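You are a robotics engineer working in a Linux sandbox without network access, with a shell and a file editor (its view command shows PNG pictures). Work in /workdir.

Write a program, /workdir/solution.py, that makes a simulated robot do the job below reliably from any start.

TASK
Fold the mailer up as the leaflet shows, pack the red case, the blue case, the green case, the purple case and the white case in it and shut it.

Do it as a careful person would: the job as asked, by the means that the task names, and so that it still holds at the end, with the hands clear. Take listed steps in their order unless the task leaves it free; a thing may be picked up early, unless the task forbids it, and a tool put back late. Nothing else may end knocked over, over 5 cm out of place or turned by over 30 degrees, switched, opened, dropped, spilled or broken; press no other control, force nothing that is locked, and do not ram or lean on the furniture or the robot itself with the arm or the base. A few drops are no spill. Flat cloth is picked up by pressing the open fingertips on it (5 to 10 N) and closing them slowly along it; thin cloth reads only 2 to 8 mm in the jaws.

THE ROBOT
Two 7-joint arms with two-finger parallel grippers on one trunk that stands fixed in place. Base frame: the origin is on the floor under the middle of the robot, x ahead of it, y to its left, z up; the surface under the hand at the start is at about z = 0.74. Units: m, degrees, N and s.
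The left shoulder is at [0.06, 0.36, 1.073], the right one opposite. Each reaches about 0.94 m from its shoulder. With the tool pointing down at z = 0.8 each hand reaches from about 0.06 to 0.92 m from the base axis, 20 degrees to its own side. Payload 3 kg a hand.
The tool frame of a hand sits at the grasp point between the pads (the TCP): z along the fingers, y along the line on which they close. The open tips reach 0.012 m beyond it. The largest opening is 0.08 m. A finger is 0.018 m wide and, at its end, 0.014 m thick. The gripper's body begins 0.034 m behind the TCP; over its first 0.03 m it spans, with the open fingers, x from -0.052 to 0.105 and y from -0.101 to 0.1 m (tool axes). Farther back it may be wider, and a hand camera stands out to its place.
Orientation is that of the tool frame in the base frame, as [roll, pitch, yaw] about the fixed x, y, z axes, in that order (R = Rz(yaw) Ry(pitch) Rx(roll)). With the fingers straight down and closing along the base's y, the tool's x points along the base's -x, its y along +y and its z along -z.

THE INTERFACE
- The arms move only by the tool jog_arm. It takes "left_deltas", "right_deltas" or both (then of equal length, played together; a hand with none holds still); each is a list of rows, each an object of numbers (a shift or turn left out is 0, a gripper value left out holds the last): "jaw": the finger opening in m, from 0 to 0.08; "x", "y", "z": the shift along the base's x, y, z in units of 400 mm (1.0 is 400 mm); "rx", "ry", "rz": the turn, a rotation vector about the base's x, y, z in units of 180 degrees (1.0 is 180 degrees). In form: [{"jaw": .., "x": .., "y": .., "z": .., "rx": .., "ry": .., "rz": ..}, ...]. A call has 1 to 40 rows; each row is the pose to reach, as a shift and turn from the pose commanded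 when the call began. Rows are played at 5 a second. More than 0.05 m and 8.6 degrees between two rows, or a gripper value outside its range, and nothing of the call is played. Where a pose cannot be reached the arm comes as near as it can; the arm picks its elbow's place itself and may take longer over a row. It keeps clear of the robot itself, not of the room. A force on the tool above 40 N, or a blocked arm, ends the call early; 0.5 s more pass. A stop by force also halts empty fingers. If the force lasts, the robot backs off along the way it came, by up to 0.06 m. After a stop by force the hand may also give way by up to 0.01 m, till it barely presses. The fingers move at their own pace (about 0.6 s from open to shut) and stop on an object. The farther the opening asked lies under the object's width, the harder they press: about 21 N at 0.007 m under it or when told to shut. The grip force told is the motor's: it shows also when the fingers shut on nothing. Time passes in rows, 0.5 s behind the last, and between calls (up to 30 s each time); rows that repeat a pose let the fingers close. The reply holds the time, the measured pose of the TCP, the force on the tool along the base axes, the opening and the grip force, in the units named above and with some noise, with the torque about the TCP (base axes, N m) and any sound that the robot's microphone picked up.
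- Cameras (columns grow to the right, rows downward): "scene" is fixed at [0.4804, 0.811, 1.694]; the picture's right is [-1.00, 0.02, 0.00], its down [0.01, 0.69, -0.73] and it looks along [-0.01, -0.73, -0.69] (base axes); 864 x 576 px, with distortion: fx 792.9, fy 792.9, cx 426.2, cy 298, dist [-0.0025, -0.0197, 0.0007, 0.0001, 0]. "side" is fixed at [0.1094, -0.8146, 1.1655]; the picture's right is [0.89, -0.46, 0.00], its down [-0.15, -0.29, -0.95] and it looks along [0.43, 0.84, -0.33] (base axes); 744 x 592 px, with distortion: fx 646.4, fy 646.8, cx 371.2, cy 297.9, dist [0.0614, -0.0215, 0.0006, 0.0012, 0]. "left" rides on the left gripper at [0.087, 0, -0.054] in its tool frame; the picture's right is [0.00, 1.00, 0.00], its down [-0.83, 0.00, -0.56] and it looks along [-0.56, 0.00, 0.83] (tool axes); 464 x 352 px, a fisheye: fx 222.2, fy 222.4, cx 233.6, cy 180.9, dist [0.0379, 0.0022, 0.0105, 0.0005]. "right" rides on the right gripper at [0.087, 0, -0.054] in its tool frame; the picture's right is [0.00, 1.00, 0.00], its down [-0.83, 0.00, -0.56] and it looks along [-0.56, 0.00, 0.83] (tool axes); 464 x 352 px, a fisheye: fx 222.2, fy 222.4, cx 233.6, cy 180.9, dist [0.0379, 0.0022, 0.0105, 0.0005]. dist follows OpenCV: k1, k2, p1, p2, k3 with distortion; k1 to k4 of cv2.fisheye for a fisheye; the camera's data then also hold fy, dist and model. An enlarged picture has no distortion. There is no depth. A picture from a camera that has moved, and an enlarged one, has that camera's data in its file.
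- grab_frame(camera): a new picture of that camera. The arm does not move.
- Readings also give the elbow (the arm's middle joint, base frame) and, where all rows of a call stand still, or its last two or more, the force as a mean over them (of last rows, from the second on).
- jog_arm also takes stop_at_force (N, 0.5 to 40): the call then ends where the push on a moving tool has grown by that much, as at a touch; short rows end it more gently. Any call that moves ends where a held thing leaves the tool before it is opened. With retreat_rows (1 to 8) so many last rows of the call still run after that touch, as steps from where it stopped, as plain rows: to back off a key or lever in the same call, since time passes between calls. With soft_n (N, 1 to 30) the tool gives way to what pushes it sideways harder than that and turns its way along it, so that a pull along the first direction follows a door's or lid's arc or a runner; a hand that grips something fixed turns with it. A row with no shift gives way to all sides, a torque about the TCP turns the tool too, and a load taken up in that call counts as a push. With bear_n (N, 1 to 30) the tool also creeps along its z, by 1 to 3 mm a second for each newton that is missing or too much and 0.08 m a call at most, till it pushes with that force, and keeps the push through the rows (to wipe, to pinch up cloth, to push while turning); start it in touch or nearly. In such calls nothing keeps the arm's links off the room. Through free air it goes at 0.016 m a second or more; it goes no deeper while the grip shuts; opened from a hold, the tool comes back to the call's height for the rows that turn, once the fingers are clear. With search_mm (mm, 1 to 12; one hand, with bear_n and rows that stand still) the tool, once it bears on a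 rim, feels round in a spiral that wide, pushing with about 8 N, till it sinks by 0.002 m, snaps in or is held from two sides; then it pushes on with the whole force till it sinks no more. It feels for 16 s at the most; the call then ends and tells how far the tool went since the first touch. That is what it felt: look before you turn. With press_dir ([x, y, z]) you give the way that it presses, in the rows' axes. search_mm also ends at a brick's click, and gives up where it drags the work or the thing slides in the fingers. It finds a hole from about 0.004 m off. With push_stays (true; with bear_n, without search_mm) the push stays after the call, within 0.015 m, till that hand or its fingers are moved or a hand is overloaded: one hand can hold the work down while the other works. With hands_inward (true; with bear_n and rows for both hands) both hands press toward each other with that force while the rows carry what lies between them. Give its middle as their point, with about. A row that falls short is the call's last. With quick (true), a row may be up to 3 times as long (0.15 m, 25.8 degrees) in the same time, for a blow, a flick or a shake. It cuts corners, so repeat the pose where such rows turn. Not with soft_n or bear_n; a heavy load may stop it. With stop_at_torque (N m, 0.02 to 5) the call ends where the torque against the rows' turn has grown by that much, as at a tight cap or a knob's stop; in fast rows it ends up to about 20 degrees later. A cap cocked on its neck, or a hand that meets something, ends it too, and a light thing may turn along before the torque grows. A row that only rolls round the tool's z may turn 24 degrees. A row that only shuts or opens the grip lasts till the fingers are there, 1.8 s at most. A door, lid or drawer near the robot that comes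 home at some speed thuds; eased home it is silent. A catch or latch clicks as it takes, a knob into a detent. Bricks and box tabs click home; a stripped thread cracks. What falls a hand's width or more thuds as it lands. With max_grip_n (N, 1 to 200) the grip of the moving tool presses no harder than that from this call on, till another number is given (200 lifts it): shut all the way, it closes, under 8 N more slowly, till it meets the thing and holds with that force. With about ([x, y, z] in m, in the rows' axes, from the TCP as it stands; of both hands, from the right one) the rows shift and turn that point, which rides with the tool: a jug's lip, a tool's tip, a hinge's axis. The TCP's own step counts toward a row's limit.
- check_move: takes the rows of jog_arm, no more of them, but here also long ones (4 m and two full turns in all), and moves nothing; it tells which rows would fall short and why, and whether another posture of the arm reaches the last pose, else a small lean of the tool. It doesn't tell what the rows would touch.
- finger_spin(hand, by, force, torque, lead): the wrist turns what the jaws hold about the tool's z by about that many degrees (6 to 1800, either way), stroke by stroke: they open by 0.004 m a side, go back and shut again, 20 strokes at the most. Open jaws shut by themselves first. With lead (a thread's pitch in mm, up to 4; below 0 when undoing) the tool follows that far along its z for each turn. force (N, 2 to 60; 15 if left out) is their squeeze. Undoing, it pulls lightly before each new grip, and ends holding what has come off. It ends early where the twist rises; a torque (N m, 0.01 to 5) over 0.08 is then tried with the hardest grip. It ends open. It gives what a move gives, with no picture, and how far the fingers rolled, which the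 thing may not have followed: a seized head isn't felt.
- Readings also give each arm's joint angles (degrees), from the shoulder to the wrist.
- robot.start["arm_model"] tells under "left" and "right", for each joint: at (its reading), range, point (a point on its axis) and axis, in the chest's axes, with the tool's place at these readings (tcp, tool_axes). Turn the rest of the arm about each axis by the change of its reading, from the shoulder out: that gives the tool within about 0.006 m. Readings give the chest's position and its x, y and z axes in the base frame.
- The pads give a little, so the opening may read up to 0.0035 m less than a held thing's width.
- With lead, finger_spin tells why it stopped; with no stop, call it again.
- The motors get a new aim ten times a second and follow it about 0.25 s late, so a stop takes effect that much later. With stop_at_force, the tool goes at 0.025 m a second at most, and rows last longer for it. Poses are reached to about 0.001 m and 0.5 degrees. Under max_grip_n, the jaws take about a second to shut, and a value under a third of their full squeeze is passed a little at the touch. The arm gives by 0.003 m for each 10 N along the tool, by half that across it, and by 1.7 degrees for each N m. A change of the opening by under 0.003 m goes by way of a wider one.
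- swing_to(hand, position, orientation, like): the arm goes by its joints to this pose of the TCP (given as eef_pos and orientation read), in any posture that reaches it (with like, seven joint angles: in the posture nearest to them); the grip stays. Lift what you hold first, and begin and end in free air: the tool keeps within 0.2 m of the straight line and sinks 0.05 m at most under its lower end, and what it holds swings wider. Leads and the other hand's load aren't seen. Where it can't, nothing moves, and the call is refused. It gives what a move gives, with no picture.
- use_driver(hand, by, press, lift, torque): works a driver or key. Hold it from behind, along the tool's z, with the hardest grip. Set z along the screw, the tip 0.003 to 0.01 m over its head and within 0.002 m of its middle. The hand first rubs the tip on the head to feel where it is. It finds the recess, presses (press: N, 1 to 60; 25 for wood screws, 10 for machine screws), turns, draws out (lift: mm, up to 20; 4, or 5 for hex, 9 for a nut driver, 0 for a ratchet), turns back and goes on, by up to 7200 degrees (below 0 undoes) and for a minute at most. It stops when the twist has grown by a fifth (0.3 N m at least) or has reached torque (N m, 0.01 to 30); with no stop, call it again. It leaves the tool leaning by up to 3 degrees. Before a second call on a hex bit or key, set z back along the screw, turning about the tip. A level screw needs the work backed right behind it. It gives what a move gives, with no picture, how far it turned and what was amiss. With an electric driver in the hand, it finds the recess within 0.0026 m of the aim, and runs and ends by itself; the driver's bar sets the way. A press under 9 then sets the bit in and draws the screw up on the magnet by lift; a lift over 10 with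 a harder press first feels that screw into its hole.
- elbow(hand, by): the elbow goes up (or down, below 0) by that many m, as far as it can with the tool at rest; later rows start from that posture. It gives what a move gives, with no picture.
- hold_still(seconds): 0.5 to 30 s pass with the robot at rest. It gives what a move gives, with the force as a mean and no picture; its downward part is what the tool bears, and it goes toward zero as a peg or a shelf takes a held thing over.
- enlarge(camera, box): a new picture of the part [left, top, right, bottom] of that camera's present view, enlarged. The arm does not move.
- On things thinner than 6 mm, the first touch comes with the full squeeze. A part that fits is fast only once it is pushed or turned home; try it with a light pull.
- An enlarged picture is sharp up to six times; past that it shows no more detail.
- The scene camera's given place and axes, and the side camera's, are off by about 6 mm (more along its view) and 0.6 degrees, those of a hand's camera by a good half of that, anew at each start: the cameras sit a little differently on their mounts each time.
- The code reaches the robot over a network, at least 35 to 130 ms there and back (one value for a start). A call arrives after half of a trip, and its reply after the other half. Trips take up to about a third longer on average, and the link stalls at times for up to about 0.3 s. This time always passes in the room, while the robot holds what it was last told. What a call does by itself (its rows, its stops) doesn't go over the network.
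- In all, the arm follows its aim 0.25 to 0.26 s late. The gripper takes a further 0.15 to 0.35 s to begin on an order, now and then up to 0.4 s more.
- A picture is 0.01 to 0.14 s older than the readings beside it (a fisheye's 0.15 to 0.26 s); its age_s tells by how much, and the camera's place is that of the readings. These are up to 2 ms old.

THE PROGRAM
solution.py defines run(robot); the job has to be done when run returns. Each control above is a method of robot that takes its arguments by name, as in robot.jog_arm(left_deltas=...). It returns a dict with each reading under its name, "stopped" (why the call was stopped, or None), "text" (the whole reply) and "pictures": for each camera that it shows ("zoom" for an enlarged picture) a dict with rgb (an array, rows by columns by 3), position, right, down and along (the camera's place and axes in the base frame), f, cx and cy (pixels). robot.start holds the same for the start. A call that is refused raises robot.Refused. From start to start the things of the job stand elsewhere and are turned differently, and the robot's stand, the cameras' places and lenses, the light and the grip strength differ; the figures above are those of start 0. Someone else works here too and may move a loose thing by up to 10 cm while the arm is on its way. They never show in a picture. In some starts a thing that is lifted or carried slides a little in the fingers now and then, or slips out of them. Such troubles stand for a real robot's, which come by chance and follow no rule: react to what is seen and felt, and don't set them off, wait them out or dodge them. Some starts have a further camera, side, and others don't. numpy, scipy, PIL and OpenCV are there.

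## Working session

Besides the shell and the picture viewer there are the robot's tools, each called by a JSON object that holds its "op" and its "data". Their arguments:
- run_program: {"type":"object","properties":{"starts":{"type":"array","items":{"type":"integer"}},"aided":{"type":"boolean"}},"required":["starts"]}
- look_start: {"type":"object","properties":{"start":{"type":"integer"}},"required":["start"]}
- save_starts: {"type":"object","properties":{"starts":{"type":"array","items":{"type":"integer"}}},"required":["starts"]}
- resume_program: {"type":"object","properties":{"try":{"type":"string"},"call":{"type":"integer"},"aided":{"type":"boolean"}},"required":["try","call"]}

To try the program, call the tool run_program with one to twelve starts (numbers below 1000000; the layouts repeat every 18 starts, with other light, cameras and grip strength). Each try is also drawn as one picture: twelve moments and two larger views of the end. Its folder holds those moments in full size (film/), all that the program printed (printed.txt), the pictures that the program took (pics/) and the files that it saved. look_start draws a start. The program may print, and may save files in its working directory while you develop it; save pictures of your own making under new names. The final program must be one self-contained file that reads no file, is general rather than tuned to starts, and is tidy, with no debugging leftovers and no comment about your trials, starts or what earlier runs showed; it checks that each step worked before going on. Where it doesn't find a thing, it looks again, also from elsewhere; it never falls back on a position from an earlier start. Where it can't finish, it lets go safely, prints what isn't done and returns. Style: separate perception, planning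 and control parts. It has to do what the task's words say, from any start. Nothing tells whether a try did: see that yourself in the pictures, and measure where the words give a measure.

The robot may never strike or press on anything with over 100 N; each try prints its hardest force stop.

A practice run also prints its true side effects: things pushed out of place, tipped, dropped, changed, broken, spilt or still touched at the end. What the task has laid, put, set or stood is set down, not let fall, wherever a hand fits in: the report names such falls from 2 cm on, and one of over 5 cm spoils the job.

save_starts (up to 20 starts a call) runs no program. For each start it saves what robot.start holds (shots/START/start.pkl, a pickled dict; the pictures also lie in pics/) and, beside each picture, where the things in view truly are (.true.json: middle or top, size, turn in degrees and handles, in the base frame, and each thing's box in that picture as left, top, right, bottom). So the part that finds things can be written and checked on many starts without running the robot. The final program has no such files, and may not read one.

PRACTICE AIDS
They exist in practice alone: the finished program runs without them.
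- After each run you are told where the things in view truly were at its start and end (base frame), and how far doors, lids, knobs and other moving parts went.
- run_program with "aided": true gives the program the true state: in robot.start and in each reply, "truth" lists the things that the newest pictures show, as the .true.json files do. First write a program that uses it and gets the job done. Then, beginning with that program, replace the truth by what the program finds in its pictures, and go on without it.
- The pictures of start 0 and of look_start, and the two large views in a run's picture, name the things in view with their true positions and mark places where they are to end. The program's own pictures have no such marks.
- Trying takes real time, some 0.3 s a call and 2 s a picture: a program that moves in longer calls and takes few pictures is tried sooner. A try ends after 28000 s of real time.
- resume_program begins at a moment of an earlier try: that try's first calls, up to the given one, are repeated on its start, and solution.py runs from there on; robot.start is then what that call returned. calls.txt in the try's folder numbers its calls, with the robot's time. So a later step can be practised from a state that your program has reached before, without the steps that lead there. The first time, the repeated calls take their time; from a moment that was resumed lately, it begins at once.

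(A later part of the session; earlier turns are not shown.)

```bash
cd /workdir && ls && cat dev/lib.py && cat dev/steps.py
```

```text
dev
mk
pics
runs
shots
show
solution.py
start0
v
import numpy as np, cv2, json
from scipy.spatial.transform import Rotation as Rot, Slerp
np.set_printoptions(precision=1, suppress=True, linewidth=200)
LOG=open('log.txt','w')
def log(*a):
    print(*a,file=LOG); LOG.flush()
def rot(axis,deg):
    a=np.array({'x':(1,0,0),'y':(0,1,0),'z':(0,0,1)}.get(axis,axis) if isinstance(axis,str) else axis,float)
    return Rot.from_rotvec(a/np.linalg.norm(a)*np.radians(deg)).as_matrix()
def tool(cam_az,lean=0,roll=0):
    """fingers down, camera toward azimuth cam_az; lean>0: body leans toward the camera side; roll>0: body leans toward +y tool"""
    R=rot('z',cam_az)@np.diag([1.,-1,-1])
    return R@rot('y',-lean)@rot('x',roll)
class B:
    def __init__(s,robot):
        s.robot=robot; s.r=robot.start if 'left_eef_pos' in robot.start else robot.hold_still(seconds=0.5); s.cmd={}; s.jaw={}; s.th={}
        s.o=np.zeros(3); s.M=np.eye(3)
        s.take(s.r)
        for h in('left','right'): s.sync(h); s.jaw[h]=None
    def take(s,r):
        s.r={**s.r,**r}
        s.now={t['name']:t for t in r.get('truth') or []}
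        s.th.update(s.now); return r
    def meas(s,h):
        return np.array(s.r[h+'_eef_pos'])*1000, Rot.from_euler('xyz',s.r[h+'_orientation'],degrees=True).as_matrix()
    def sync(s,h): s.cmd[h]=s.meas(h)
    def frame(s,c=None,yaw=None):
        m=s.th.get('mailer')
        if c is None: c=np.array(m['centre'][:2])*1000; yaw=m['yaw']
        s.o=np.array([c[0],c[1],740.]); s.M=rot('z',yaw)
    def cur(s,h):
        p,R=s.cmd[h]; return s.M.T@(p-s.o), s.M.T@R
    def at(s,h):
        p,R=s.meas(h); return s.M.T@(p-s.o), s.M.T@R
    def force(s,h): return s.M.T@np.array(s.r[h+'_wrist_force'])
    def go(s,left=None,right=None,step=40,ang=8,**kw):
        """each hand: list of (p,R[,jaw]) in the work frame, mm"""
        W={h:w for h,w in(('left',left),('right',right)) if w is not None}
        for h in W:
            if isinstance(W[h],tuple): W[h]=[W[h]]
        n=max(len(w) for w in W.values())
        rows={h:[] for h in W}; last={h:s.cmd[h] for h in W}
        for i in range(n):
            tg={};k=1
            for h,w in W.items():
                e=w[min(i,len(w)-1)]
                p=last[h][0] if e[0] is None else s.o+s.M@np.array(e[0],float); R=last[h][1] if e[1] is None else s.M@e[1]
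                rv=Rot.from_matrix(R@last[h][1].T).as_rotvec()
                k=max(k,int(np.ceil(np.linalg.norm(p-last[h][0])/step-1e-6)),int(np.ceil(np.degrees(np.linalg.norm(rv))/ang-1e-6)))
                tg[h]=(p,R,rv,e[2] if len(e)>2 else None)
            for h,(p,R,rv,j) in tg.items():
                for q in range(1,k+1):
                    rows[h].append((last[h][0]+(p-last[h][0])*q/k,Rot.from_rotvec(rv*q/k).as_matrix()@last[h][1],j))
                last[h]=(p,R)
        N=len(next(iter(rows.values())))
        for a in range(0,N,40):
            args={}
            for h in rows:
                p0,R0=s.cmd[h]; L=[]
                for p,R,j in rows[h][a:a+40]:
                    d=(p-p0)/400; v=Rot.from_matrix(R@R0.T).as_rotvec()/np.pi
                    row=dict(x=d[0],y=d[1],z=d[2],rx=v[0],ry=v[1],rz=v[2])
                    if j is not None: row['jaw']=j/1000
                    L.append({k:float(x) for k,x in row.items()})
                args[h+'_deltas']=L
            r=s.take(s.robot.jog_arm(**args,**kw))
            extra=[l for l in r['text'].split('\n') if not l.startswith(('left_','right_','time:','chest','left joints','right joints','stops so far'))]
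            extra=[l[:160] for l in extra if 'as much as was asked' not in l and l.strip()]
            if extra: log('   !',extra)
            for h in rows:
                if 'out of reach' in r['text']: r['stopped']=r['stopped'] or 'reach'
                if r['stopped'] or 'bear_n' in kw or 'soft_n' in kw: s.sync(h)
                else: s.cmd[h]=rows[h][a:a+40][-1][:2]
            if r['stopped']: return r['stopped']
        return None
    def rel(s,h,d,**kw):
        p,R=s.cur(h); return s.go(**{h:(p+np.array(d),R)},**kw)
    def grip(s,h,j,**kw): return s.go(**{h:(None,None,j)},**kw)
    def still(s,t=0.6): return s.take(s.robot.hold_still(seconds=t))
    def angles(s):
        return ' '.join(f"{''.join(w[0] for w in n.split()[1:])}={t['now']:.0f}" for n,t in sorted(s.now.items()) if 'now' in t and n.startswith('mailer') and abs(t['now'])>=1 and (not getattr(s,'only',None) or any(k in n for k in s.only)))
    def st(s,tag='',hands=('left','right')):
        o=f"{tag} t={s.r['time']:.0f}"
        for h in hands: o+=f" |{h[0]} {s.at(h)[0]} F{s.force(h)} j{s.r[h+'_opening']*1000:.1f}"
        m=s.now.get('mailer')
        if m: o+=f" |M{s.M.T@(np.array(m['centre'])*1000-s.o)} {m['yaw']} t{m['tilt']}"
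        log(o,'|',s.angles())
    def snap(s,name,cam='scene',at=(0,0,20),size=300):
        c=s.robot.start['pictures'][cam] if cam in s.robot.start.get('pictures',{}) else s.cam(cam)
        d=(s.o+s.M@np.array(at,float))/1000-c['position']; z=d@c['along']
        u=c['cx']+c['f']*(d@c['right'])/z; v=c['cy']+c['f']*(d@c['down'])/z
        H,Wd=c['rgb'].shape[:2]; w=c['f']*size/2000/z; hh=w*H/Wd
        u=np.clip(u,w,Wd-w); v=np.clip(v,hh,H-hh)
        r=s.take(s.robot.enlarge(camera=cam,box=[int(u-w),int(v-hh),int(u+w),int(v+hh)]))
        s.save(name,r['pictures']['zoom']['rgb'])
    def cam(s,cam):
        s.cams=getattr(s,'cams',{})
        if cam not in s.cams: s.cams[cam]=s.take(s.robot.grab_frame(camera=cam))['pictures'][cam]
        return s.cams[cam]
    def pic(s,name,cam):
        p=s.take(s.robot.grab_frame(camera=cam))['pictures'][cam]; s.save(name,p['rgb']); return p
    def save(s,name,rgb):
        s.n=getattr(s,'n',0)+1
        im=np.ascontiguousarray(rgb[...,::-1]); cv2.putText(im,name,(5,22),0,0.7,(0,255,255),2)
        cv2.imwrite(f's_{s.n:02d}.png',im)
    def hold(s,h,n=20,**kw):
        s.go(**{h:[(None,None)]*6},bear_n=n,push_stays=True,**kw)
HAND={1:'right',-1:'left'}
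def slab(s,lean=0,roll=0): return tool(0 if s>0 else 180,lean,roll)
def wdir(b,v): return [float(x) for x in b.M@np.array(v,float)]
def fl(b,h,z=110):
    p,R=b.at(h); b.sync(h); b.go(**{h:((p[0],p[1],z),R)}); b.sync(h)
def pin(b,s,x,y,lean=6,n=28,R=None):
    h=HAND[s]; R=slab(s,lean) if R is None else R
    z=15+9.2*np.sin(np.radians(lean))
    b.go(**{h:[((x,y,90),R,0),((x,y,z+8),R),((x,y,z+2.5),R)]})
    b.go(**{h:((x,y,8),R)},step=1,stop_at_force=2)
    b.hold(h,n,press_dir=[0,0,-1]); b.st('pin',[h])
def lower(b,h,p,R,jaw=0):
    p=np.array(p,float)
    b.go(**{h:[(p+(0,0,70),R,jaw),(p+(0,0,20),R),(p+(0,0,15),R)]})
    b.go(**{h:(p+(0,0,9),R)},step=.6,stop_at_force=2)
def pry(b,h,inw,L,top=50,n=13):
    inw=np.array(inw,float); p,R=b.cur(h); p=p+(0,0,.3); up=np.array([0,0,1.]); d=8
    for k in range(5):
        p=p+inw*d
        b.go(**{h:[(p,R)]*3},step=1.2)
        f=-b.force(h)@inw
        if f>n-2: break
        d=min((n-f)/2.5,4)
    b.st(' push',[h]); c=b.at(h)[0]; pre=(p-c)@inw; log(' pre',pre)
    W=[]
    for t in list(np.arange(1,10,1))+list(np.arange(10,top+.1,2.5)):
        a=np.radians(t); r=L-pre*(1-.4*t/top)
        W.append((p+inw*(L-pre-r*np.cos(a))+up*r*np.sin(a),R))
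    b.go(**{h:W}); b.st(' rise',[h])
    return p-inw*pre
def tipfor(th,H=96.5,L=37.5,over=9,r=28,w=9.2):
    a=np.radians(th); u=np.array([np.cos(a),np.sin(a)]); n=np.array([np.sin(a),-np.cos(a)])
    if th<=90:
        C=np.array([H,1.4])+L*u+1.4*n; E=C-(0,over); E[1]=max(E[1],1)
    else: E=np.array([H,1.4])+r*u+1.4*n
    return np.array([E[0]+w,0,E[1]+12.2])
def side(b,s,dwell=15):
    h=HAND[s]; R=slab(s); m=np.array([s,1,1])
    lower(b,h,(s*148,0,0),R); pin(b,-s,-s*45,0)
    c=pry(b,h,(-s,0,0),37.5); dx=np.array([c[0]*s-143.2,0,0]); log('dx',dx)
    b.go(**{h:[((s*148,0,34),R)]},step=8); b.st(' free',[h])
    b.go(**{h:[((tipfor(15)+dx+(4,0,1))*m,R)]+[((tipfor(t)+dx-(1.5,0,0))*m,R) for t in np.arange(20,132,5)]+[((tipfor(135)+dx-(1,0,.5))*m,R)]*3}); b.st(' over',[h])
    b.still(dwell)
    b.go(**{h:[((tipfor(t)+dx+(2,0,0))*m,R) for t in np.arange(130,60,-10)]+[((s*135,0,45),R),((s*135,0,90),R)]}); b.st(' side',[h])
def earpt(th,r=36,z=27):
    a=np.radians(th); u=np.array([-np.sin(a),-np.cos(a)]); n=np.array([np.cos(a),-np.sin(a)])
    c=np.array([9.2*np.clip(n[0]*3,-1,1),14.7*np.clip(n[1]*3,-1,1)])
    k=np.array([9.2*np.sign(n[0]),14.7*np.sign(n[1])])
    q=np.array([99,-53.5])+r*u+1.4*n+c+n*((k-c)@n)
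    return np.array([q[0],q[1],z])
def ear(b,s,f,top=150,dwell=4):
    h=HAND[s]; R=slab(s); m=np.array([s,-f,1]); r=30
    def pt(t): return (earpt(t,r,41)+(3,0,0))*m
    p=pt(0)+(12*s,0,0)
    b.go(**{h:[(p+(0,0,50),R,0),(p,R)]+[(pt(t),R) for t in np.arange(0,top+1,7.5)]+[(pt(top),R)]*3}); b.st(' earover',[h])
    b.still(dwell)
    b.go(**{h:[(pt(t),R) for t in np.arange(top,70,-15)]+[(pt(70)+(0,0,50),R)]}); b.st(' ear',[h])
def pin2(b,h,p,R,jaw=0,n=28):
    x,y=p; z=15
    b.go(**{h:[((x,y,100),R,jaw),((x,y,z+8),R),((x,y,z+2.5),R)]})
    b.go(**{h:((x,y,8),R)},step=.8,stop_at_force=2)
    b.hold(h,n,press_dir=[0,0,-1]); b.st('pin',[h])
class Edge:
    """poses of a hand whose two fingertips' front faces work on an edge; u = advance along inw from E, z = tip height"""
    def __init__(s,E,inw,J,cam_in=False,first=1):
        s.E=np.array([E[0],E[1],0.]); s.n=np.array([inw[0],inw[1],0.]); s.t=np.cross([0,0,1.],s.n)*first; s.J=J; s.S=J+26
        az=np.degrees(np.arctan2(s.n[1],s.n[0])); s.R0=tool(az if cam_in else az+180); s.first=first
    def pose(s,uA,zA,uB=None,zB=None,lean=0):
        uB=uA if uB is None else uB; zB=zA if zB is None else zB
        up=np.array([0,0,1.]); side=np.cross(up,s.n)
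        Q=rot('z',-s.first*np.degrees(np.arcsin((uA-uB)/s.S)))@rot(s.n,s.first*np.degrees(np.arcsin((zA-zB)/s.S)))@rot(side,-lean)
        mid=s.E+s.n*(uA+uB)/2+up*(zA+zB)/2
        return (mid+Q@(-9.2*s.n+12.2*up),Q@s.R0,s.J)
def gait(b,h,e,L,n=9,lift=10,lead=4):
    p,R,J=e.pose(-5,0,-5-lead,0); lower(b,h,p*(1,1,0),R,J); z0=b.cur(h)[0][2]-12.2; b.st('low',[h])
    u=-5; d=7
    for k in range(5):
        u+=d; b.go(**{h:[e.pose(u,.3,u-lead,.3)]*3},step=1.2)
        f=-b.force(h)@e.n
        if f>n-1.5: break
        d=min((n-f)/2.2,4)
    b.st(' push u=%.1f'%u,[h]); pre=(b.cur(h)[0]-b.at(h)[0])@e.n
    adv=lambda z: L-np.sqrt(L*L-z*z)
    b.go(**{h:[e.pose(u+adv(z),z,u+adv(z)-lead,.8) for z in np.arange(1,lift+.1,1)]}); b.st(' lifted',[h])
    u1=u+adv(lift)
    b.go(**{h:[e.pose(u1,lift,u1+k,.8) for k in np.arange(-lead,.1,1)]+[e.pose(u1-k,lift,u1,.8) for k in np.arange(1,lead+.1,1)]}); b.st(' swapped',[h])
    b.go(**{h:[e.pose(u1-lead,z,u1,.8) for z in np.linspace(lift,.8,4)]+[e.pose(u1-k,.8,u1,.8) for k in (2,0)]}); b.st(' both',[h])
    return u,pre
def dvec(a): return np.array([-np.cos(np.radians(a)),np.sin(np.radians(a))])
def nvec(a): return np.array([-np.sin(np.radians(a)),-np.cos(np.radians(a))])
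def chain(fw,wt,iw,r): 
    ps=fw+wt+iw
    return np.array([-56.5,1.4])+36.8*dvec(fw)+7.2*dvec(fw+wt)+r*dvec(ps)+1.4*nvec(ps)
def curl(b,h,e,u0,states,ov=11):
    def P(fw,wt):
        iw=min(14,wt); ps=fw+wt+iw; F=min(9,200/(42*np.sin(np.radians(wt+iw)))); f=F*-dvec(fw)
        c=chain(fw,wt,iw,35)-(0,ov) if ps<90 else chain(fw,wt,iw,35-ov)
        c=c+f/(1.3,2.5)
        return e.pose(c[0]+135.5+u0,c[1],lean=np.clip((ps-80)*.4,0,22))
    for a,c in zip(states,states[1:]):
        b.go(**{h:[P(*s) for s in np.linspace(a,c,6)[1:]]}); b.st(' curl %s'%(c,),[h])
def fold(b,h,H,out,L,R,top=135,push=13,dwell=15,rise=50,jaw=0):
    H=np.array([H[0],H[1],0.]); out=np.array([out[0],out[1],0.]); up=np.array([0,0,1.])
    lower(b,h,H+out*(L+14),R,jaw)
    c=pry(b,h,-out,L,rise,push); du=(c-H)@out-9.2-L; log('du %.1f'%du)
    def tip(t,d=0):
        q=tipfor(t,0,L,9,L-9); return (H+out*(q[0]+du+d)+up*q[2],R)
    p=b.cur(h)[0]
    b.go(**{h:[(H+out*(L+14+du)+up*(p[2]-4),R)]},step=8); b.st(' free',[h])
    b.go(**{h:[tip(15,4.5)]+[tip(t,-1.5) for t in np.arange(20,91,5)]}); b.st(' 90',[h])
    for t in range(105,top+1,15):
        b.go(**{h:[tip(t-10,-1.5),tip(t-5,-1.5),tip(t,-1.5)]}); b.st(' %d'%t,[h])
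        if np.linalg.norm(b.force(h))>18: break
    b.still(dwell)
    b.go(**{h:[tip(a,2) for a in np.arange(t-5,60,-10)]+[(H+out*(L+2)+up*50,R),(H+out*(L+2)+up*100,R)]}); b.st(' folded',[h])
UP=np.array([0,0,1.])
class Blade:
    """(u,z) of the working tip edge -> hand pose; u outward from the hinge H"""
    def __init__(s,H,out,R,pad=False):
        s.H=np.array([H[0],H[1],0.]); s.out=np.array([out[0],out[1],0.]); s.R=R; s.pad=pad; s.du=0; s.dz=0
    def pose(s,u,z,tilt=None):
        Q=rot(np.cross(UP,s.out),(2.5 if s.pad else 0) if tilt is None else tilt)
        return (s.H+s.out*(u+s.du)+UP*(z+s.dz)+Q@(s.out*(-40 if s.pad else 9.2)+12.2*UP),Q@s.R,80 if s.pad else 0)
def touch(b,h,bl,u):
    p,R,J=bl.pose(u,0); b.go(**{h:[(p+70*UP,R,J),(p+8*UP,R),(p+2.8*UP,R)]})
    b.go(**{h:(p-3*UP,R)},step=.6,stop_at_force=2); bl.dz+=b.at(h)[0][2]-p[2]; b.st(' touch dz %.1f'%bl.dz,[h])
def stroke(b,h,bl,L,u,push,rise,z0=-.3):
    d=6
    for k in range(6):
        u-=d; b.go(**{h:[bl.pose(u,z0)]*3},step=1.5)
        f=b.force(h)@bl.out
        if f>push-2: break
        d=min((push-f)/2.2,4)
    pre=-(b.cur(h)[0]-b.at(h)[0])@bl.out; b.st(' push u %.1f pre %.1f'%(u+pre,pre),[h])
    b.go(**{h:[bl.pose(u-(L-np.sqrt(L*L-z*z))*.9,z) for z in np.arange(1,rise+.1,1)]}); b.st(' rise',[h])
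    return u+pre
class Pinch:
    """one finger stands on the card d inside the hinge, the other works on the panel"""
    def __init__(s,H,out,R,L,d):
        s.H=np.array([H[0],H[1],0.]); s.out=np.array([out[0],out[1],0.]); s.R=R; s.L=L; s.d=d; s.sink=0; s.give=0; s.du=0
    def pose(s,u,z,bite=0):
        u=u+s.du
        v=np.array([u+s.d+13,z-2.8]) if z>2.8 else np.array([u+s.d,z-2.8])
        rho=np.degrees(np.arctan2(v[1],v[0])); J=np.hypot(*v)-(13 if z>2.8 else 0)
        ax=np.cross(s.out,UP); Q=rot(ax,rho)
        p=s.H+s.out*u+UP*(z-s.sink)+Q@(-s.out*J/2+12.2*UP)
        return (p,rot(ax,rho+s.give)@s.R,J-bite)
    def at(s,th,over):
        a=np.radians(th); e=np.array([np.cos(a),np.sin(a)]); n=np.array([np.sin(a),-np.cos(a)]); C=np.array([0,1.4])+s.L*e+1.4*n; P=C
        for _ in range(4):
            rho=np.arctan2(P[1]-2.8,P[0]+s.d+13); w=np.array([-np.sin(rho),np.cos(rho)])
            P=C-over*(w if a<np.pi/2+rho else e); P[1]=max(P[1],.5)
        return P
def gs(b,h): return 'g%.1f M%s'%(b.r[h+'_grasp_force'],b.M.T@np.array(b.r[h+'_moment'])*10)
def crease(b,h,H,out,R,L,d,top,dwell=5,snap=None):
    c=Pinch(H,out,R,L,d); p,Q,J=c.pose(L+5,0)
    b.go(**{h:[(p+80*UP,Q,J),(p+10*UP,Q),(p+3*UP,Q)]})
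    b.go(**{h:(p-3*UP,Q)},step=.8,stop_at_force=2); c.sink=p[2]-b.at(h)[0][2]; b.st(' touch %.1f'%c.sink,[h]); s0=c.sink
    c.sink+=8; c.give=.8
    b.go(**{h:[c.pose(L+5,0)[:2]]*3},step=2); b.st(' press '+gs(b,h),[h])
    c.sink=s0+np.clip(8*24/b.force(h)[2],6,13)
    b.go(**{h:[c.pose(L,0,12)]*5},max_grip_n=15); c.du=b.r[h+'_opening']*1000-(L+d); b.st(' bite du %.1f '%c.du+gs(b,h),[h])
    c.give=1.8
    b.go(**{h:[c.pose(*c.at(t,0))[:2] for t in np.arange(3,36.1,3)]}); b.st(' pry '+gs(b,h),[h])
    if snap: b.snap('pry',*snap)
    u,z=c.at(36,0)
    b.go(**{h:[c.pose(L+2,z)]*3+[c.pose(L+2,z*.5)[:2],c.pose(L+2,.5)[:2]]}); b.st(' free '+gs(b,h),[h])
    last=100; W=[]
    for t in np.arange(12,top+.1,3):
        p,Q,J=c.pose(*c.at(t,np.interp(t,[12,50,90],[5,7,11])),np.interp(t,[12,45,80],[5,4,1.5]))
        if J<last-3.2 or t+3>top: last=J; W.append((p,Q,J))
        else: W.append((p,Q))
        if t in (30,60,90,120,150) or t+3>top:
            b.go(**{h:W}); W=[]; b.st(' %d '%t+gs(b,h),[h])
    if snap: b.snap('over',*snap)
    b.still(dwell)
    p,Q,J=c.pose(*c.at(min(top,100),11)); p2,Q2,J2=c.pose(L*.9,L*.6)
    b.go(**{h:[(p,Q,J)]*2+[(p2,Q2,J2)]*2}); b.st(' back',[h])
    c.sink=s0; c.give=0; p2,Q2,J2=c.pose(L*.9,L*.6)
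    b.go(**{h:[(p2+2*UP,Q2),(p2+80*UP,R)]},step=15); b.st(' done',[h])
def drag(b,h,p,R,d):
    p=np.array([p[0],p[1],15.]); b.go(**{h:[(p+80*UP,R,50),(p+3*UP,R)]})
    b.go(**{h:(p-3*UP,R)},step=.8,stop_at_force=2); p=b.cur(h)[0]-3*UP
    b.go(**{h:[(p,R),(p+d,R)]},step=6); b.st('dragged',[h]); b.go(**{h:[(p+d+5*UP,R),(p+d+90*UP,R)]}); b.frame()
def handle(b,h,x,tilt):
    R=slab(1 if h=='right' else -1); p=np.array([x,-53,27.])
    b.go(**{h:[(p+70*UP,R,30),(p,R)]},step=20); b.go(**{h:[(p,R,0)]*4},max_grip_n=200); b.st('handle '+gs(b,h),[h])
    Q=rot('x',tilt); o=np.array([x,-58,0]); b.go(**{h:(o+Q@(p-o),Q@R)},ang=1.5); b.st('tilted',[h])
def crease2(b,h,H,out,R,L,d,top,dwell=5,snap=None):
    c=Pinch(H,out,R,L,d); p,Q,J=c.pose(L+6,-8); p=p+10*UP
    b.go(**{h:[(p+80*UP,Q,J),(p+20*UP,Q),(p+10*UP,Q),(p,Q)]}); b.st(' over',[h])
    p,Q,J=c.pose(L,-8,12); p=p+10*UP
    b.go(**{h:[(p,Q,J)]*5},max_grip_n=15); c.du=b.r[h+'_opening']*1000-(J+12); b.st(' bite du %.1f '%c.du+gs(b,h),[h])
    if snap: b.snap('bite',*snap)
    W=[]
    for k in np.linspace(0,1,6)[1:]:
        p,Q,J=c.pose(L-k,-8+k*9.5); W.append((p+10*(1-k)*UP,Q))
    b.go(**{h:W}); b.st(' down '+gs(b,h),[h])
    c.sink=8; c.give=1.2; b.go(**{h:[c.pose(L-1,1.5)[:2]]*2},step=2); b.st(' press '+gs(b,h),[h])
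    last=100; W=[]
    for t in np.arange(21,top+.1,3):
        p,Q,J=c.pose(*c.at(t,9),np.interp(t,[20,45,80],[6,4,1.5]))
        if J<last-3.2 or t+3>top: last=J; W.append((p,Q,J))
        else: W.append((p,Q))
        if t in (30,60,90,120,150) or t+3>top:
            b.go(**{h:W}); W=[]; b.st(' %d '%t+gs(b,h),[h])
    if snap: b.snap('over',*snap)
    b.still(dwell)
    p,Q,J=c.pose(*c.at(min(top,90),9)); p2,Q2,J2=c.pose(L*.9,L*.6)
    b.go(**{h:[(p,Q,J)]*2+[(p2,Q2,J2)]*2}); b.st(' back',[h])
    c.sink=0; c.give=0; p2,Q2,J2=c.pose(L*.9,L*.6)
    b.go(**{h:[(p2+2*UP,Q2),(p2+80*UP,R)]},step=15); b.st(' done',[h])
def e2(a): return np.array([np.cos(np.radians(a)),np.sin(np.radians(a))])
def lidpt(bw,l,s=103.3): return np.array([56.5,1.4])+37.5*e2(bw)+s*e2(bw+l)+1.4*e2(bw+l-90)
def padpose(x,y,z,roll,J,s=1):
    Q=rot('x',roll); return (np.array([x,y,z])+Q@np.array([0,-J/2,12.2]),Q@slab(s),J)
def pick(b,h,name,slot,az):
    t=b.th[name]; c=b.M.T@(np.array(t['centre'])*1000-b.o); yaw=t['yaw']-np.degrees(np.arctan2(b.M[1,0],b.M[0,0]))
    a=-90+(yaw+45)%90-45; R=tool(a); p=np.array([c[0],c[1],22])
    b.go(**{h:[(p+90*UP,R,60),(p+30*UP,R)]}); b.take(b.robot.grab_frame(camera=h))
    t=b.th[name]; c2=b.M.T@(np.array(t['centre'])*1000-b.o); log(name,c,c2); p=np.array([c2[0],c2[1],22])
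    b.go(**{h:[(p+30*UP,R),(p,R)]},step=20); b.go(**{h:[(p,R,0)]*4},max_grip_n=200)
    b.go(**{h:[(p+70*UP,R)]}); b.still(1); log([l for l in b.r['text'].split('\n') if 'mean' in l],b.r[h+'_opening'])
    R=tool(az); q=np.array([slot[0],slot[1],25])
    b.go(**{h:[(q+67*UP,R),(q+35*UP,R),(q+4*UP,R)]},step=25); b.go(**{h:(q-3*UP,R)},step=1,stop_at_force=2); b.st('set',[h])
    b.go(**{h:[(None,None,43)]*3+[(q+80*UP,R)]},step=25)
```

```bash
cd /workdir && for f in e8 e15 e16 e17 e19 e20 e21 e22 e23; do echo "#### $f"; cat dev/$f.py; done; cat mk show
```

```text
#### e8
def run(robot):
    b=B(robot); b.frame()
    b.go(left=((-100,0,150),slab(-1),0),right=((100,0,150),slab(1),0))
    side(b,1); fl(b,'left'); b.go(left=((-149,0,110),slab(-1)))
    b.frame(); side(b,-1)
    fl(b,'right'); b.frame(); pin(b,1,70,0,0,15)
    ear(b,-1,-1); ear(b,-1,1,160); b.snap('ears','side',(0,0,20),350)
    fl(b,'right'); b.go(right=((130,0,110),slab(1))); b.frame();  pin(b,-1,-75,0,0,15)
    ear(b,1,-1,157.5); ear(b,1,1,165); b.snap('ears','side',(0,0,20),350)
#### e15
def run(robot):
    b=B(robot); b.frame(); b.st('start')
    e=Edge((0,-135.5),(0,1),36)
    p,R,J=e.pose(-5,100)
    b.go(right=[((100,-100,130),slab(1)),(p,R,J)],left=((-50,85,110),slab(-1),80))
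    pin2(b,'left',(-50,85),slab(-1),80,28)
    u,pre=gait(b,'right',e,76,n=8,lift=12)
    curl(b,'right',e,u-7,[(6,4),(13,14),(16,35),(18,55),(20,75),(22,95),(40,92),(58,86)])
    b.snap('up','side',(0,-60,40),300)
    b.still(10); b.st('dwelt',['right'])
    b.go(right=[e.pose(45,55,lean=22),e.pose(5,55,lean=22),e.pose(0,100,lean=10)],step=10); b.st('rel',['right'])
    b.snap('rel','side',(0,-60,40),300)
#### e16
def run(robot):
    b=B(robot); b.frame(); b.st('start'); x=62
    def T(y,z,J=28,rho=8):
        Q=rot('x',rho); return (np.array([x,y,z])+Q@np.array([0,-J/2-13,12.2]),Q@slab(1),J)
    def cn(fw): return np.array([-56.5,1.4])+36.8*dvec(fw)+1.4*nvec(fw)+(2,-5)
    b.go(right=[T(-112,100),T(-112,30),T(-108,20)]); b.st('slab',['right'])
    for W in ([cn(f) for f in range(35,66,5)],[cn(f) for f in range(70,91,5)],[(-56,36),(-55,39),(-53,41),(-50,42)],[(-45,42),(-40,42)],[(-35,42),(-30,42),(-25,42),(-19,42)]):
        b.go(right=[T(*w) for w in W]); b.st('push',['right']); b.snap('p','side',(50,-50,40),200)
    for z in (36,30,24,18):
        if b.go(right=[T(-19,z,rho=np.interp(z,[20,42],[0,8]))],step=2): break
        b.st('down',['right'])
    b.snap('p','side',(50,-50,40),200)
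#### e17
def run(robot):
    b=B(robot); b.frame(); b.st('start'); x=62
    def O(y,z,J=28,rho=10):
        Q=rot('x',rho); return (np.array([x,y,z])+Q@np.array([0,J/2,12.2]),Q@slab(1),J)
    p,R=b.cur('right'); log(p-rot('x',10)@np.array([0,14,12.2]))
    for k in range(2):
        b.go(right=[O(-57.5,34,32,20)]*3,step=3); b.st('lift',['right'])
        b.go(right=[O(-57.5,33,32,8)]*3,step=3); b.st('press',['right'])
    b.snap('p','side',(50,-50,40),200)
    for z in (30,26,22,18,14):
        if b.go(right=[O(-57.5,z,32,np.interp(z,[20,33],[0,8]))]*2,step=2): break
        b.st('down',['right'])
    b.snap('p','side',(50,-50,40),200)
#### e19
def run(robot):
    b=B(robot); b.frame(); b.st('start'); x=62
    def O(y,z,J=28,rho=10):
        Q=rot('x',rho); return (np.array([x,y,z])+Q@np.array([0,J/2,12.2]),Q@slab(1),J)
    fl(b,'left'); b.go(left=((-120,40,130),slab(-1)))
    b.go(right=[O(-57.5,38,32,15)]*3,step=3,max_grip_n=19); b.st('lift',['right']); b.sync('right')
    for z,J,rho in ((28,32,0),(21,31,0),(14,30,0),(8,30,0),(5,30,0)):
        if b.go(right=[O(-56.5,z,J or 10,rho)[:2]+(J,)]*3,step=2): break
        b.st('down z%d J%d'%(z,J),['right']); log(b.r['right_grasp_force'])
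    b.snap('p','side',(50,-50,30),200)
    for z,J,rho in ((5,26,0),(5,22,0),(5,18,0),(5,14,0),(5,0,0),(5,0,0),(5,0,5)):
        if b.go(right=[O(-56.5,z,J or 11,rho)[:2]+(J,)]*4,step=2): break
        b.st('shut z%d J%d'%(z,J),['right']); log(b.r['right_grasp_force'])
    b.snap('p','side',(50,-50,30),200)
    b.go(right=[(None,None,20)]*3); b.st('open',['right'])
    b.snap('p','side',(0,0,30),300); b.pic('l','left')
#### e20
def run(robot):
    b=B(robot); b.frame(); b.st('start'); x=62; R=slab(1)
    b.go(right=[((62,-53.5,16),R,15)]*3+[((62,-53.5,20),R,15)],step=10); b.st('up',['right'])
    b.go(right=[((62,-53.5,20),R,0)]*5,max_grip_n=15); b.st('sq',['right']); log(b.r['right_grasp_force'])
    for z in (14,12,10,8,6,4):
        b.go(right=[((62,-53.5,z),R)]*2,step=1); b.st('press',['right'])
        if b.force('right')[2]>30: break
    b.snap('p','side',(0,-50,30),300)
    b.go(right=[((62,-53.5,16),R)]+[((62,-53.5,16),R,24)]*3+[((62,-53.5,90),R)],step=10); b.st('up',['right'])
    b.go(right=[((0,-42,65),slab(1),0)]*4+[((0,-42,54),slab(1))])
    for z in (47,43,40):
        b.go(right=[((0,-42,z),slab(1))]*2,step=1); b.st('press',['right'])
        if b.force('right')[2]>25: break
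    b.go(right=((0,-42,90),slab(1)),step=10); b.st('up',['right'])
    b.still(5); b.st('wait',['right'])
    b.snap('p','side',(0,0,30),300); b.pic('l','left')
#### e21
def run(robot):
    b=B(robot); b.frame(); b.st('start')
    b.go(right=((136,155,110),slab(1),0),left=((-45,155,110),slab(-1),0))
    pin(b,-1,-65,155,0)
    fold(b,'right',(91.8,155),(1,0),30,slab(1),180,dwell=10)
    b.snap('w','side',(50,150,20),300)
    fl(b,'left'); b.go(left=((-136,155,110),slab(-1))); b.frame()
    pin(b,1,60,155,0)
    fold(b,'left',(-91.8,155),(-1,0),30,slab(-1),150,dwell=10)
    fl(b,'right'); b.st('end')
    b.snap('w','side',(0,150,20),400)
#### e22
def run(robot):
    b=B(robot); b.frame(); b.only=['lid','back wall']; b.st('start'); h='right'
    b.go(left=((-260,0,200),slab(-1),0))
    drag(b,h,(0,0),slab(1),np.array([0,-70,0]))
    b.go(right=((100,190,120),slab(1)))
    handle(b,'left',-55,4.5)
    crease2(b,h,(40,197.3),(0,1),slab(1),28.2,40,111,2,('side',(40,200,15),150))
    b.snap('f','side',(0,150,20),400)
#### e23
def run(robot):
    b=B(robot); b.frame(); b.only=['lid','back wall']; b.st('start'); h='right'; x=62
    b.go(right=[padpose(x,212,90,-10,80),padpose(x,212,20,-10,80),padpose(x,212,3,-10,80),padpose(x,199,3,-10,80)],step=15); b.st('at',[h])
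    def P(bw):
        l=min(15,bw); c=lidpt(bw,l); r=2.5*np.clip((80-bw)/50,0,1); c=c-r*e2(bw+l)
        return padpose(x,c[0],c[1]-11,np.interp(bw,[3,15],[-10,0]),80)
    b.go(right=[P(a) for a in (4,6,8,11,14)]); b.st('14',[h])
    p,R=b.cur('left'); b.go(left=((p[0],p[1]+2.3,p[2]-.3),slab(-1)),ang=1.5)
    for k in (30,50,70,90):
        b.go(right=[P(a) for a in np.linspace(k-16,k,5)]); b.st(str(k))
    b.snap('up','side',(0,50,60),400)
    b.go(right=[P(a) for a in np.linspace(85,30,8)]+[padpose(x,190,130,0,80),padpose(x,190,190,0,80)]); b.st('rel',[h])
    b.go(left=[(None,None,30)]*3+[(p+90*UP,slab(-1))]); b.go(right=((220,0,150),tool(-90))); b.frame()
    b.snap('rel','side',(0,50,60),400)
    for n in ('scene','left','right'): b.take(robot.grab_frame(camera=n))
    log(list(b.th))
    pick(b,'left','red case',(-46,22),-90); pick(b,'left','green case',(-46,-18.5),-90)
    b.go(left=((-220,0,150),tool(-90)))
    pick(b,'right','purple case',(46,-18.5),-90); pick(b,'right','white case',(46,22),-90)
    b.go(right=((220,0,150),tool(-90)))
    pick(b,'left','blue case',(0,0),180); b.pic('l','left')
    b.snap('rel','side',(0,50,60),400); b.st('end')
#!/bin/bash
cat /workdir/dev/lib.py "$@" > /workdir/solution.py
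#!/usr/bin/env python3
import sys,glob,os,cv2,numpy as np
d=sorted(glob.glob('/workdir/runs/*'),key=lambda x:int(os.path.basename(x).split('_')[0]))[-1] if len(sys.argv)<2 or sys.argv[1]=='-' else glob.glob('/workdir/runs/'+sys.argv[1]+'*')[0]
print(d)
for f in glob.glob(d+'/**/log.txt',recursive=True): print(open(f).read())
fs=sorted(glob.glob(d+'/**/s_*.png',recursive=True))
if fs:
    cols=2 if len(fs)<=4 else 3 if len(fs)<=9 else 4
    w={2:700,3:520,4:420}[cols];h=w*3//4-20
    ims=[cv2.resize(cv2.imread(f),(w,h),interpolation=cv2.INTER_AREA) for f in fs]
    while len(ims)%cols: ims.append(np.zeros_like(ims[0]))
    cv2.imwrite('/workdir/v/m.png',np.vstack([np.hstack(ims[i:i+cols]) for i in range(0,len(ims),cols)]))
```

{"op": "resume_program", "data": {"try": "039_start4", "call": 206, "aided": true}}

```text
start 4: the program ran to its end; ended at 550 s after 65 calls; force stops 1, the hardest at 40 N; side effects: ring case green on the floor; ring case purple on the floor; parcel flap is still touched; picture: runs/040_start4/film.png
truly, at the start (base frame, m): mailer middle [0.547, 0.011, 0.741], turned -76.0 degrees; red case middle [0.559, 0.287, 0.753], turned -109.0 degrees; mailer inside top [0.549, 0.012, 0.743], turned -76.0 degrees; blue case middle [0.748, 0.236, 0.753], turned 63.0 degrees; green case middle [0.633, 0.238, 0.753], turned -141.0 degrees; purple case middle [0.435, -0.18, 0.753], turned -25.0 degrees; white case middle [0.752, -0.123, 0.753], turned 8.0 degrees; mailer right back ear middle [0.647, -0.083, 0.741], turned to 0.0 degrees (shut 90.0, open 0.0); mailer right side middle [0.575, -0.101, 0.741], turned to 0.0 degrees (shut 90.0, open 0.0); mailer right lid wing middle [0.716, -0.056, 0.741], turned to 0.0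 degrees (shut 90.0, open 0.0); wooden cloth tray middle [0.564, -0.32, 0.76], turned -90.0 degrees; mailer right front ear middle [0.501, -0.118, 0.741], turned to 0.0 degrees (shut 90.0, open 0.0); mailer back wall middle [0.621, 0.029, 0.741], turned to -0.0 degrees (shut 90.0, open 0.0); mailer lid middle [0.689, 0.045, 0.741], turned to -0.0 degrees (shut 90.0, open 0.0); casting flask middle [0.734, 0.48, 0.816], turned 90.0 degrees; mailer lid flap middle [0.752, 0.061, 0.741], turned to 0.0 degrees (shut 90.0, open 0.0)
truly, at the end (base frame, m): mailer middle [0.257, -0.121, 0.069], turned -115.0 degrees; mailer inside top [0.255, -0.12, 0.07], turned -115.0 degrees; blue case middle [0.501, -0.004, 0.753], turned 16.0 degrees; purple case middle [0.18, -0.189, 0.019], turned 169.0 degrees; white case middle [0.217, -0.182, 0.026], turned 155.0 degrees; wooden cloth tray middle [0.564, -0.321, 0.76], turned -90.0 degrees; mailer leaflet middle [0.916, 0.045, 0.873], turned -90.0 degrees; dark divider middle [0.771, -0.555, 0.767], turned -90.0 degrees; slotted block middle [0.771, -0.555, 0.747], turned -90.0 degrees
truly, parts that move: mailer right back ear turns from 90 (shut) to 0 (open) degrees: 0 at the start, 0 to 87.5 on the way, 85.6 at the end; mailer right side turns from 90 (shut) to 0 (open) degrees: 0 at the start, 0 to 88.3 on the way, 88.1 at the end; mailer right lid wing turns from 90 (shut) to 0 (open) degrees: 0 at the start, 0 to 103.3 on the way, 103.1 at the end; mailer right front ear turns from 90 (shut) to 0 (open) degrees: 0 at the start, 0 to 89.5 on the way, 89.4 at the end; mailer back wall turns from 90 (shut) to 0 (open) degrees: -0 at the start, -4.3 to 41.4 on the way, 17.5 at the end; mailer lid turns from 90 (shut)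 to 0 (open) degrees: -0 at the start, -2.5 to 14.8 on the way, -2.5 at the end; mailer lid flap turns from 90 (shut) to 0 (open) degrees: 0 at the start, 0 to 117.6 on the way, 32.7 at the end; mailer left lid wing turns from 90 (shut) to 0 (open) degrees: 92.1 at the start, 89.5 to 92.1 on the way, 89.5 at the end
```

```bash
cd /workdir && ./show
```

```text
/workdir/runs/040_start4
start t=446 |l [-55.1 -55.5  29.7] F[-0.9  0.6 -0.9] j9.3 |r [ 41.9 179.8 102.8] F[-0.1 -0.2 -0.3] j55.6 |M[0. 0. 5.] -74.0 t4 | bw=-2 lf=66 rlw=103
at t=448 |r [ 60. 163.  23.] F[0.7 0.2 0.4] j80.0 |M[0. 0. 5.] -74.0 t4 | bw=-2 lf=66 rlw=103
14 t=450 |r [ 61.9 145.1  59.9] F[0.5 6.3 0.6] j80.0 |M[ 0.1 -3.2  5. ] -75.0 t3 | bw=10 l=10 lf=72 rlw=103
30 t=453 |l [-54.7 -54.4  29.5] F[-1.7 -3.4  3.8] j9.3 |r [ 61.1 122.   93.9] F[1.3 4.  1.9] j80.0 |M[ 0.7 -1.2  2. ] -74.0 t0 | l=15 lf=66 rlw=103
50 t=454 |l [-54.4 -53.8  29.6] F[-1.4 -1.4  3.8] j9.2 |r [ 61.5  85.3 123.4] F[-0.8  1.6  0.9] j80.0 |M[ 1.6 -1.5  2. ] -75.0 t0 | l=13 lf=66 rlw=103
70 t=456 |l [-54.  -53.2  29.5] F[ 0.1 -1.3  2.3] j9.2 |r [ 60.9  39.6 139.5] F[-0.4  1.3  0.1] j80.0 |M[ 1.9 -0.6  2. ] -75.0 t0 | l=12 lf=66 rlw=103
90 t=458 |l [-54.8 -55.8  29.5] F[-2.4 -7.5  3. ] j9.3 |r [ 62.7  -6.1 142.8] F[2.8 8.8 1.2] j80.0 |M[ 3. -4.  3.] -76.0 t1 | llw=92 l=8 lf=8 rlw=103
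rel t=461 |r [ 62.7 150.4 200.1] F[-0.2  0.6 -0.5] j80.0 |M[0. 0. 2.] -74.0 t0 | bw=41 lf=31 rlw=103
['mailer', 'red case', 'mailer inside', 'blue case', 'green case', 'purple case', 'white case', 'mailer inner wall', 'mailer wall top', 'mailer front wall', 'mailer left side', 'mailer lid flap', 'mailer right lid wing', 'mailer lid', 'mailer left back ear', 'mailer back wall', 'mailer right back ear', 'mailer left lid wing', 'mailer right front ear', 'wooden cloth tray', 'mailer right side', 'mailer left front ear']
red case [-265.7  136.5   13. ] [-265.7  136.5   13. ]
['left_mean force: [0.13, 0.17, -0.23]', 'right_mean force: [0.18, -0.13, -0.09]'] 0.0362
set t=481 |l [-45.2  22.2  24.2] F[-0.3  0.3 -0.1] j36.2 |M[0. 0. 1.] -74.0 t0 | bw=41 llw=92
green case [-198.2  194.1   13. ] [-198.2  194.1   13. ]
['left_mean force: [0.0, 0.05, -0.31]', 'right_mean force: [0.11, -0.01, -0.03]'] 0.036
set t=496 |l [-46.6 -19.   24.1] F[0.1 0.3 0. ] j36.0 |M[-1.6  1.5  1. ] -74.0 t0 | bw=36
purple case [136.8 -60.   13. ] [136.8 -60.   13. ]
   ! ['stopped in row 3 (right hand): the force on the tool passed its limit at 40 N (the readings are from after the stop); the commanded pose is now the measured one']
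['left_mean force: [-0.18, -0.08, -0.12]', 'right_mean force: [0.49, 0.02, -0.16]'] 0.0361
set t=512 |r [ 45.6 -17.9  24.9] F[-0.3 -0.1  0.2] j36.1 |M[-9.1  4.7  1. ] -75.0 t0 | bw=36 rlw=103
white case [181.7 209.   13. ] [181.7 209.   13. ]
['left_mean force: [0.13, -0.02, 0.25]', 'right_mean force: [-0.08, -0.11, -0.32]'] 0.0362
set t=528 |r [46.1 22.2 25.1] F[ 0.1  0.1 -0.3] j36.2 |M[-10.4  -0.1   1. ] -72.0 t0 | bw=36 rlw=103
blue case [-164.5  304.1   13. ] [-164.5  304.1   13. ]
['left_mean force: [-0.05, -0.13, -0.19]', 'right_mean force: [0.06, -0.02, 0.04]'] 0.0363
set t=547 |l [-1.9  1.2 23.8] F[ 0.   0.4 -0.3] j36.3 |M[  89.9 -230.7    4. ] -75.0 t2 | bw=18 llw=90 l=-2 lf=33 rlw=103
   ! ['heard: thud, thud, thud']
end t=550 |l [  0.8   1.8 104.4] F[ 0.1 -0.3  0.1] j43.5 |r [219.1  -2.1 149.2] F[-0.4  0.   0.2] j43.3 |M[  43.3 -266.2 -671. ] -115.0 t125 | 
```

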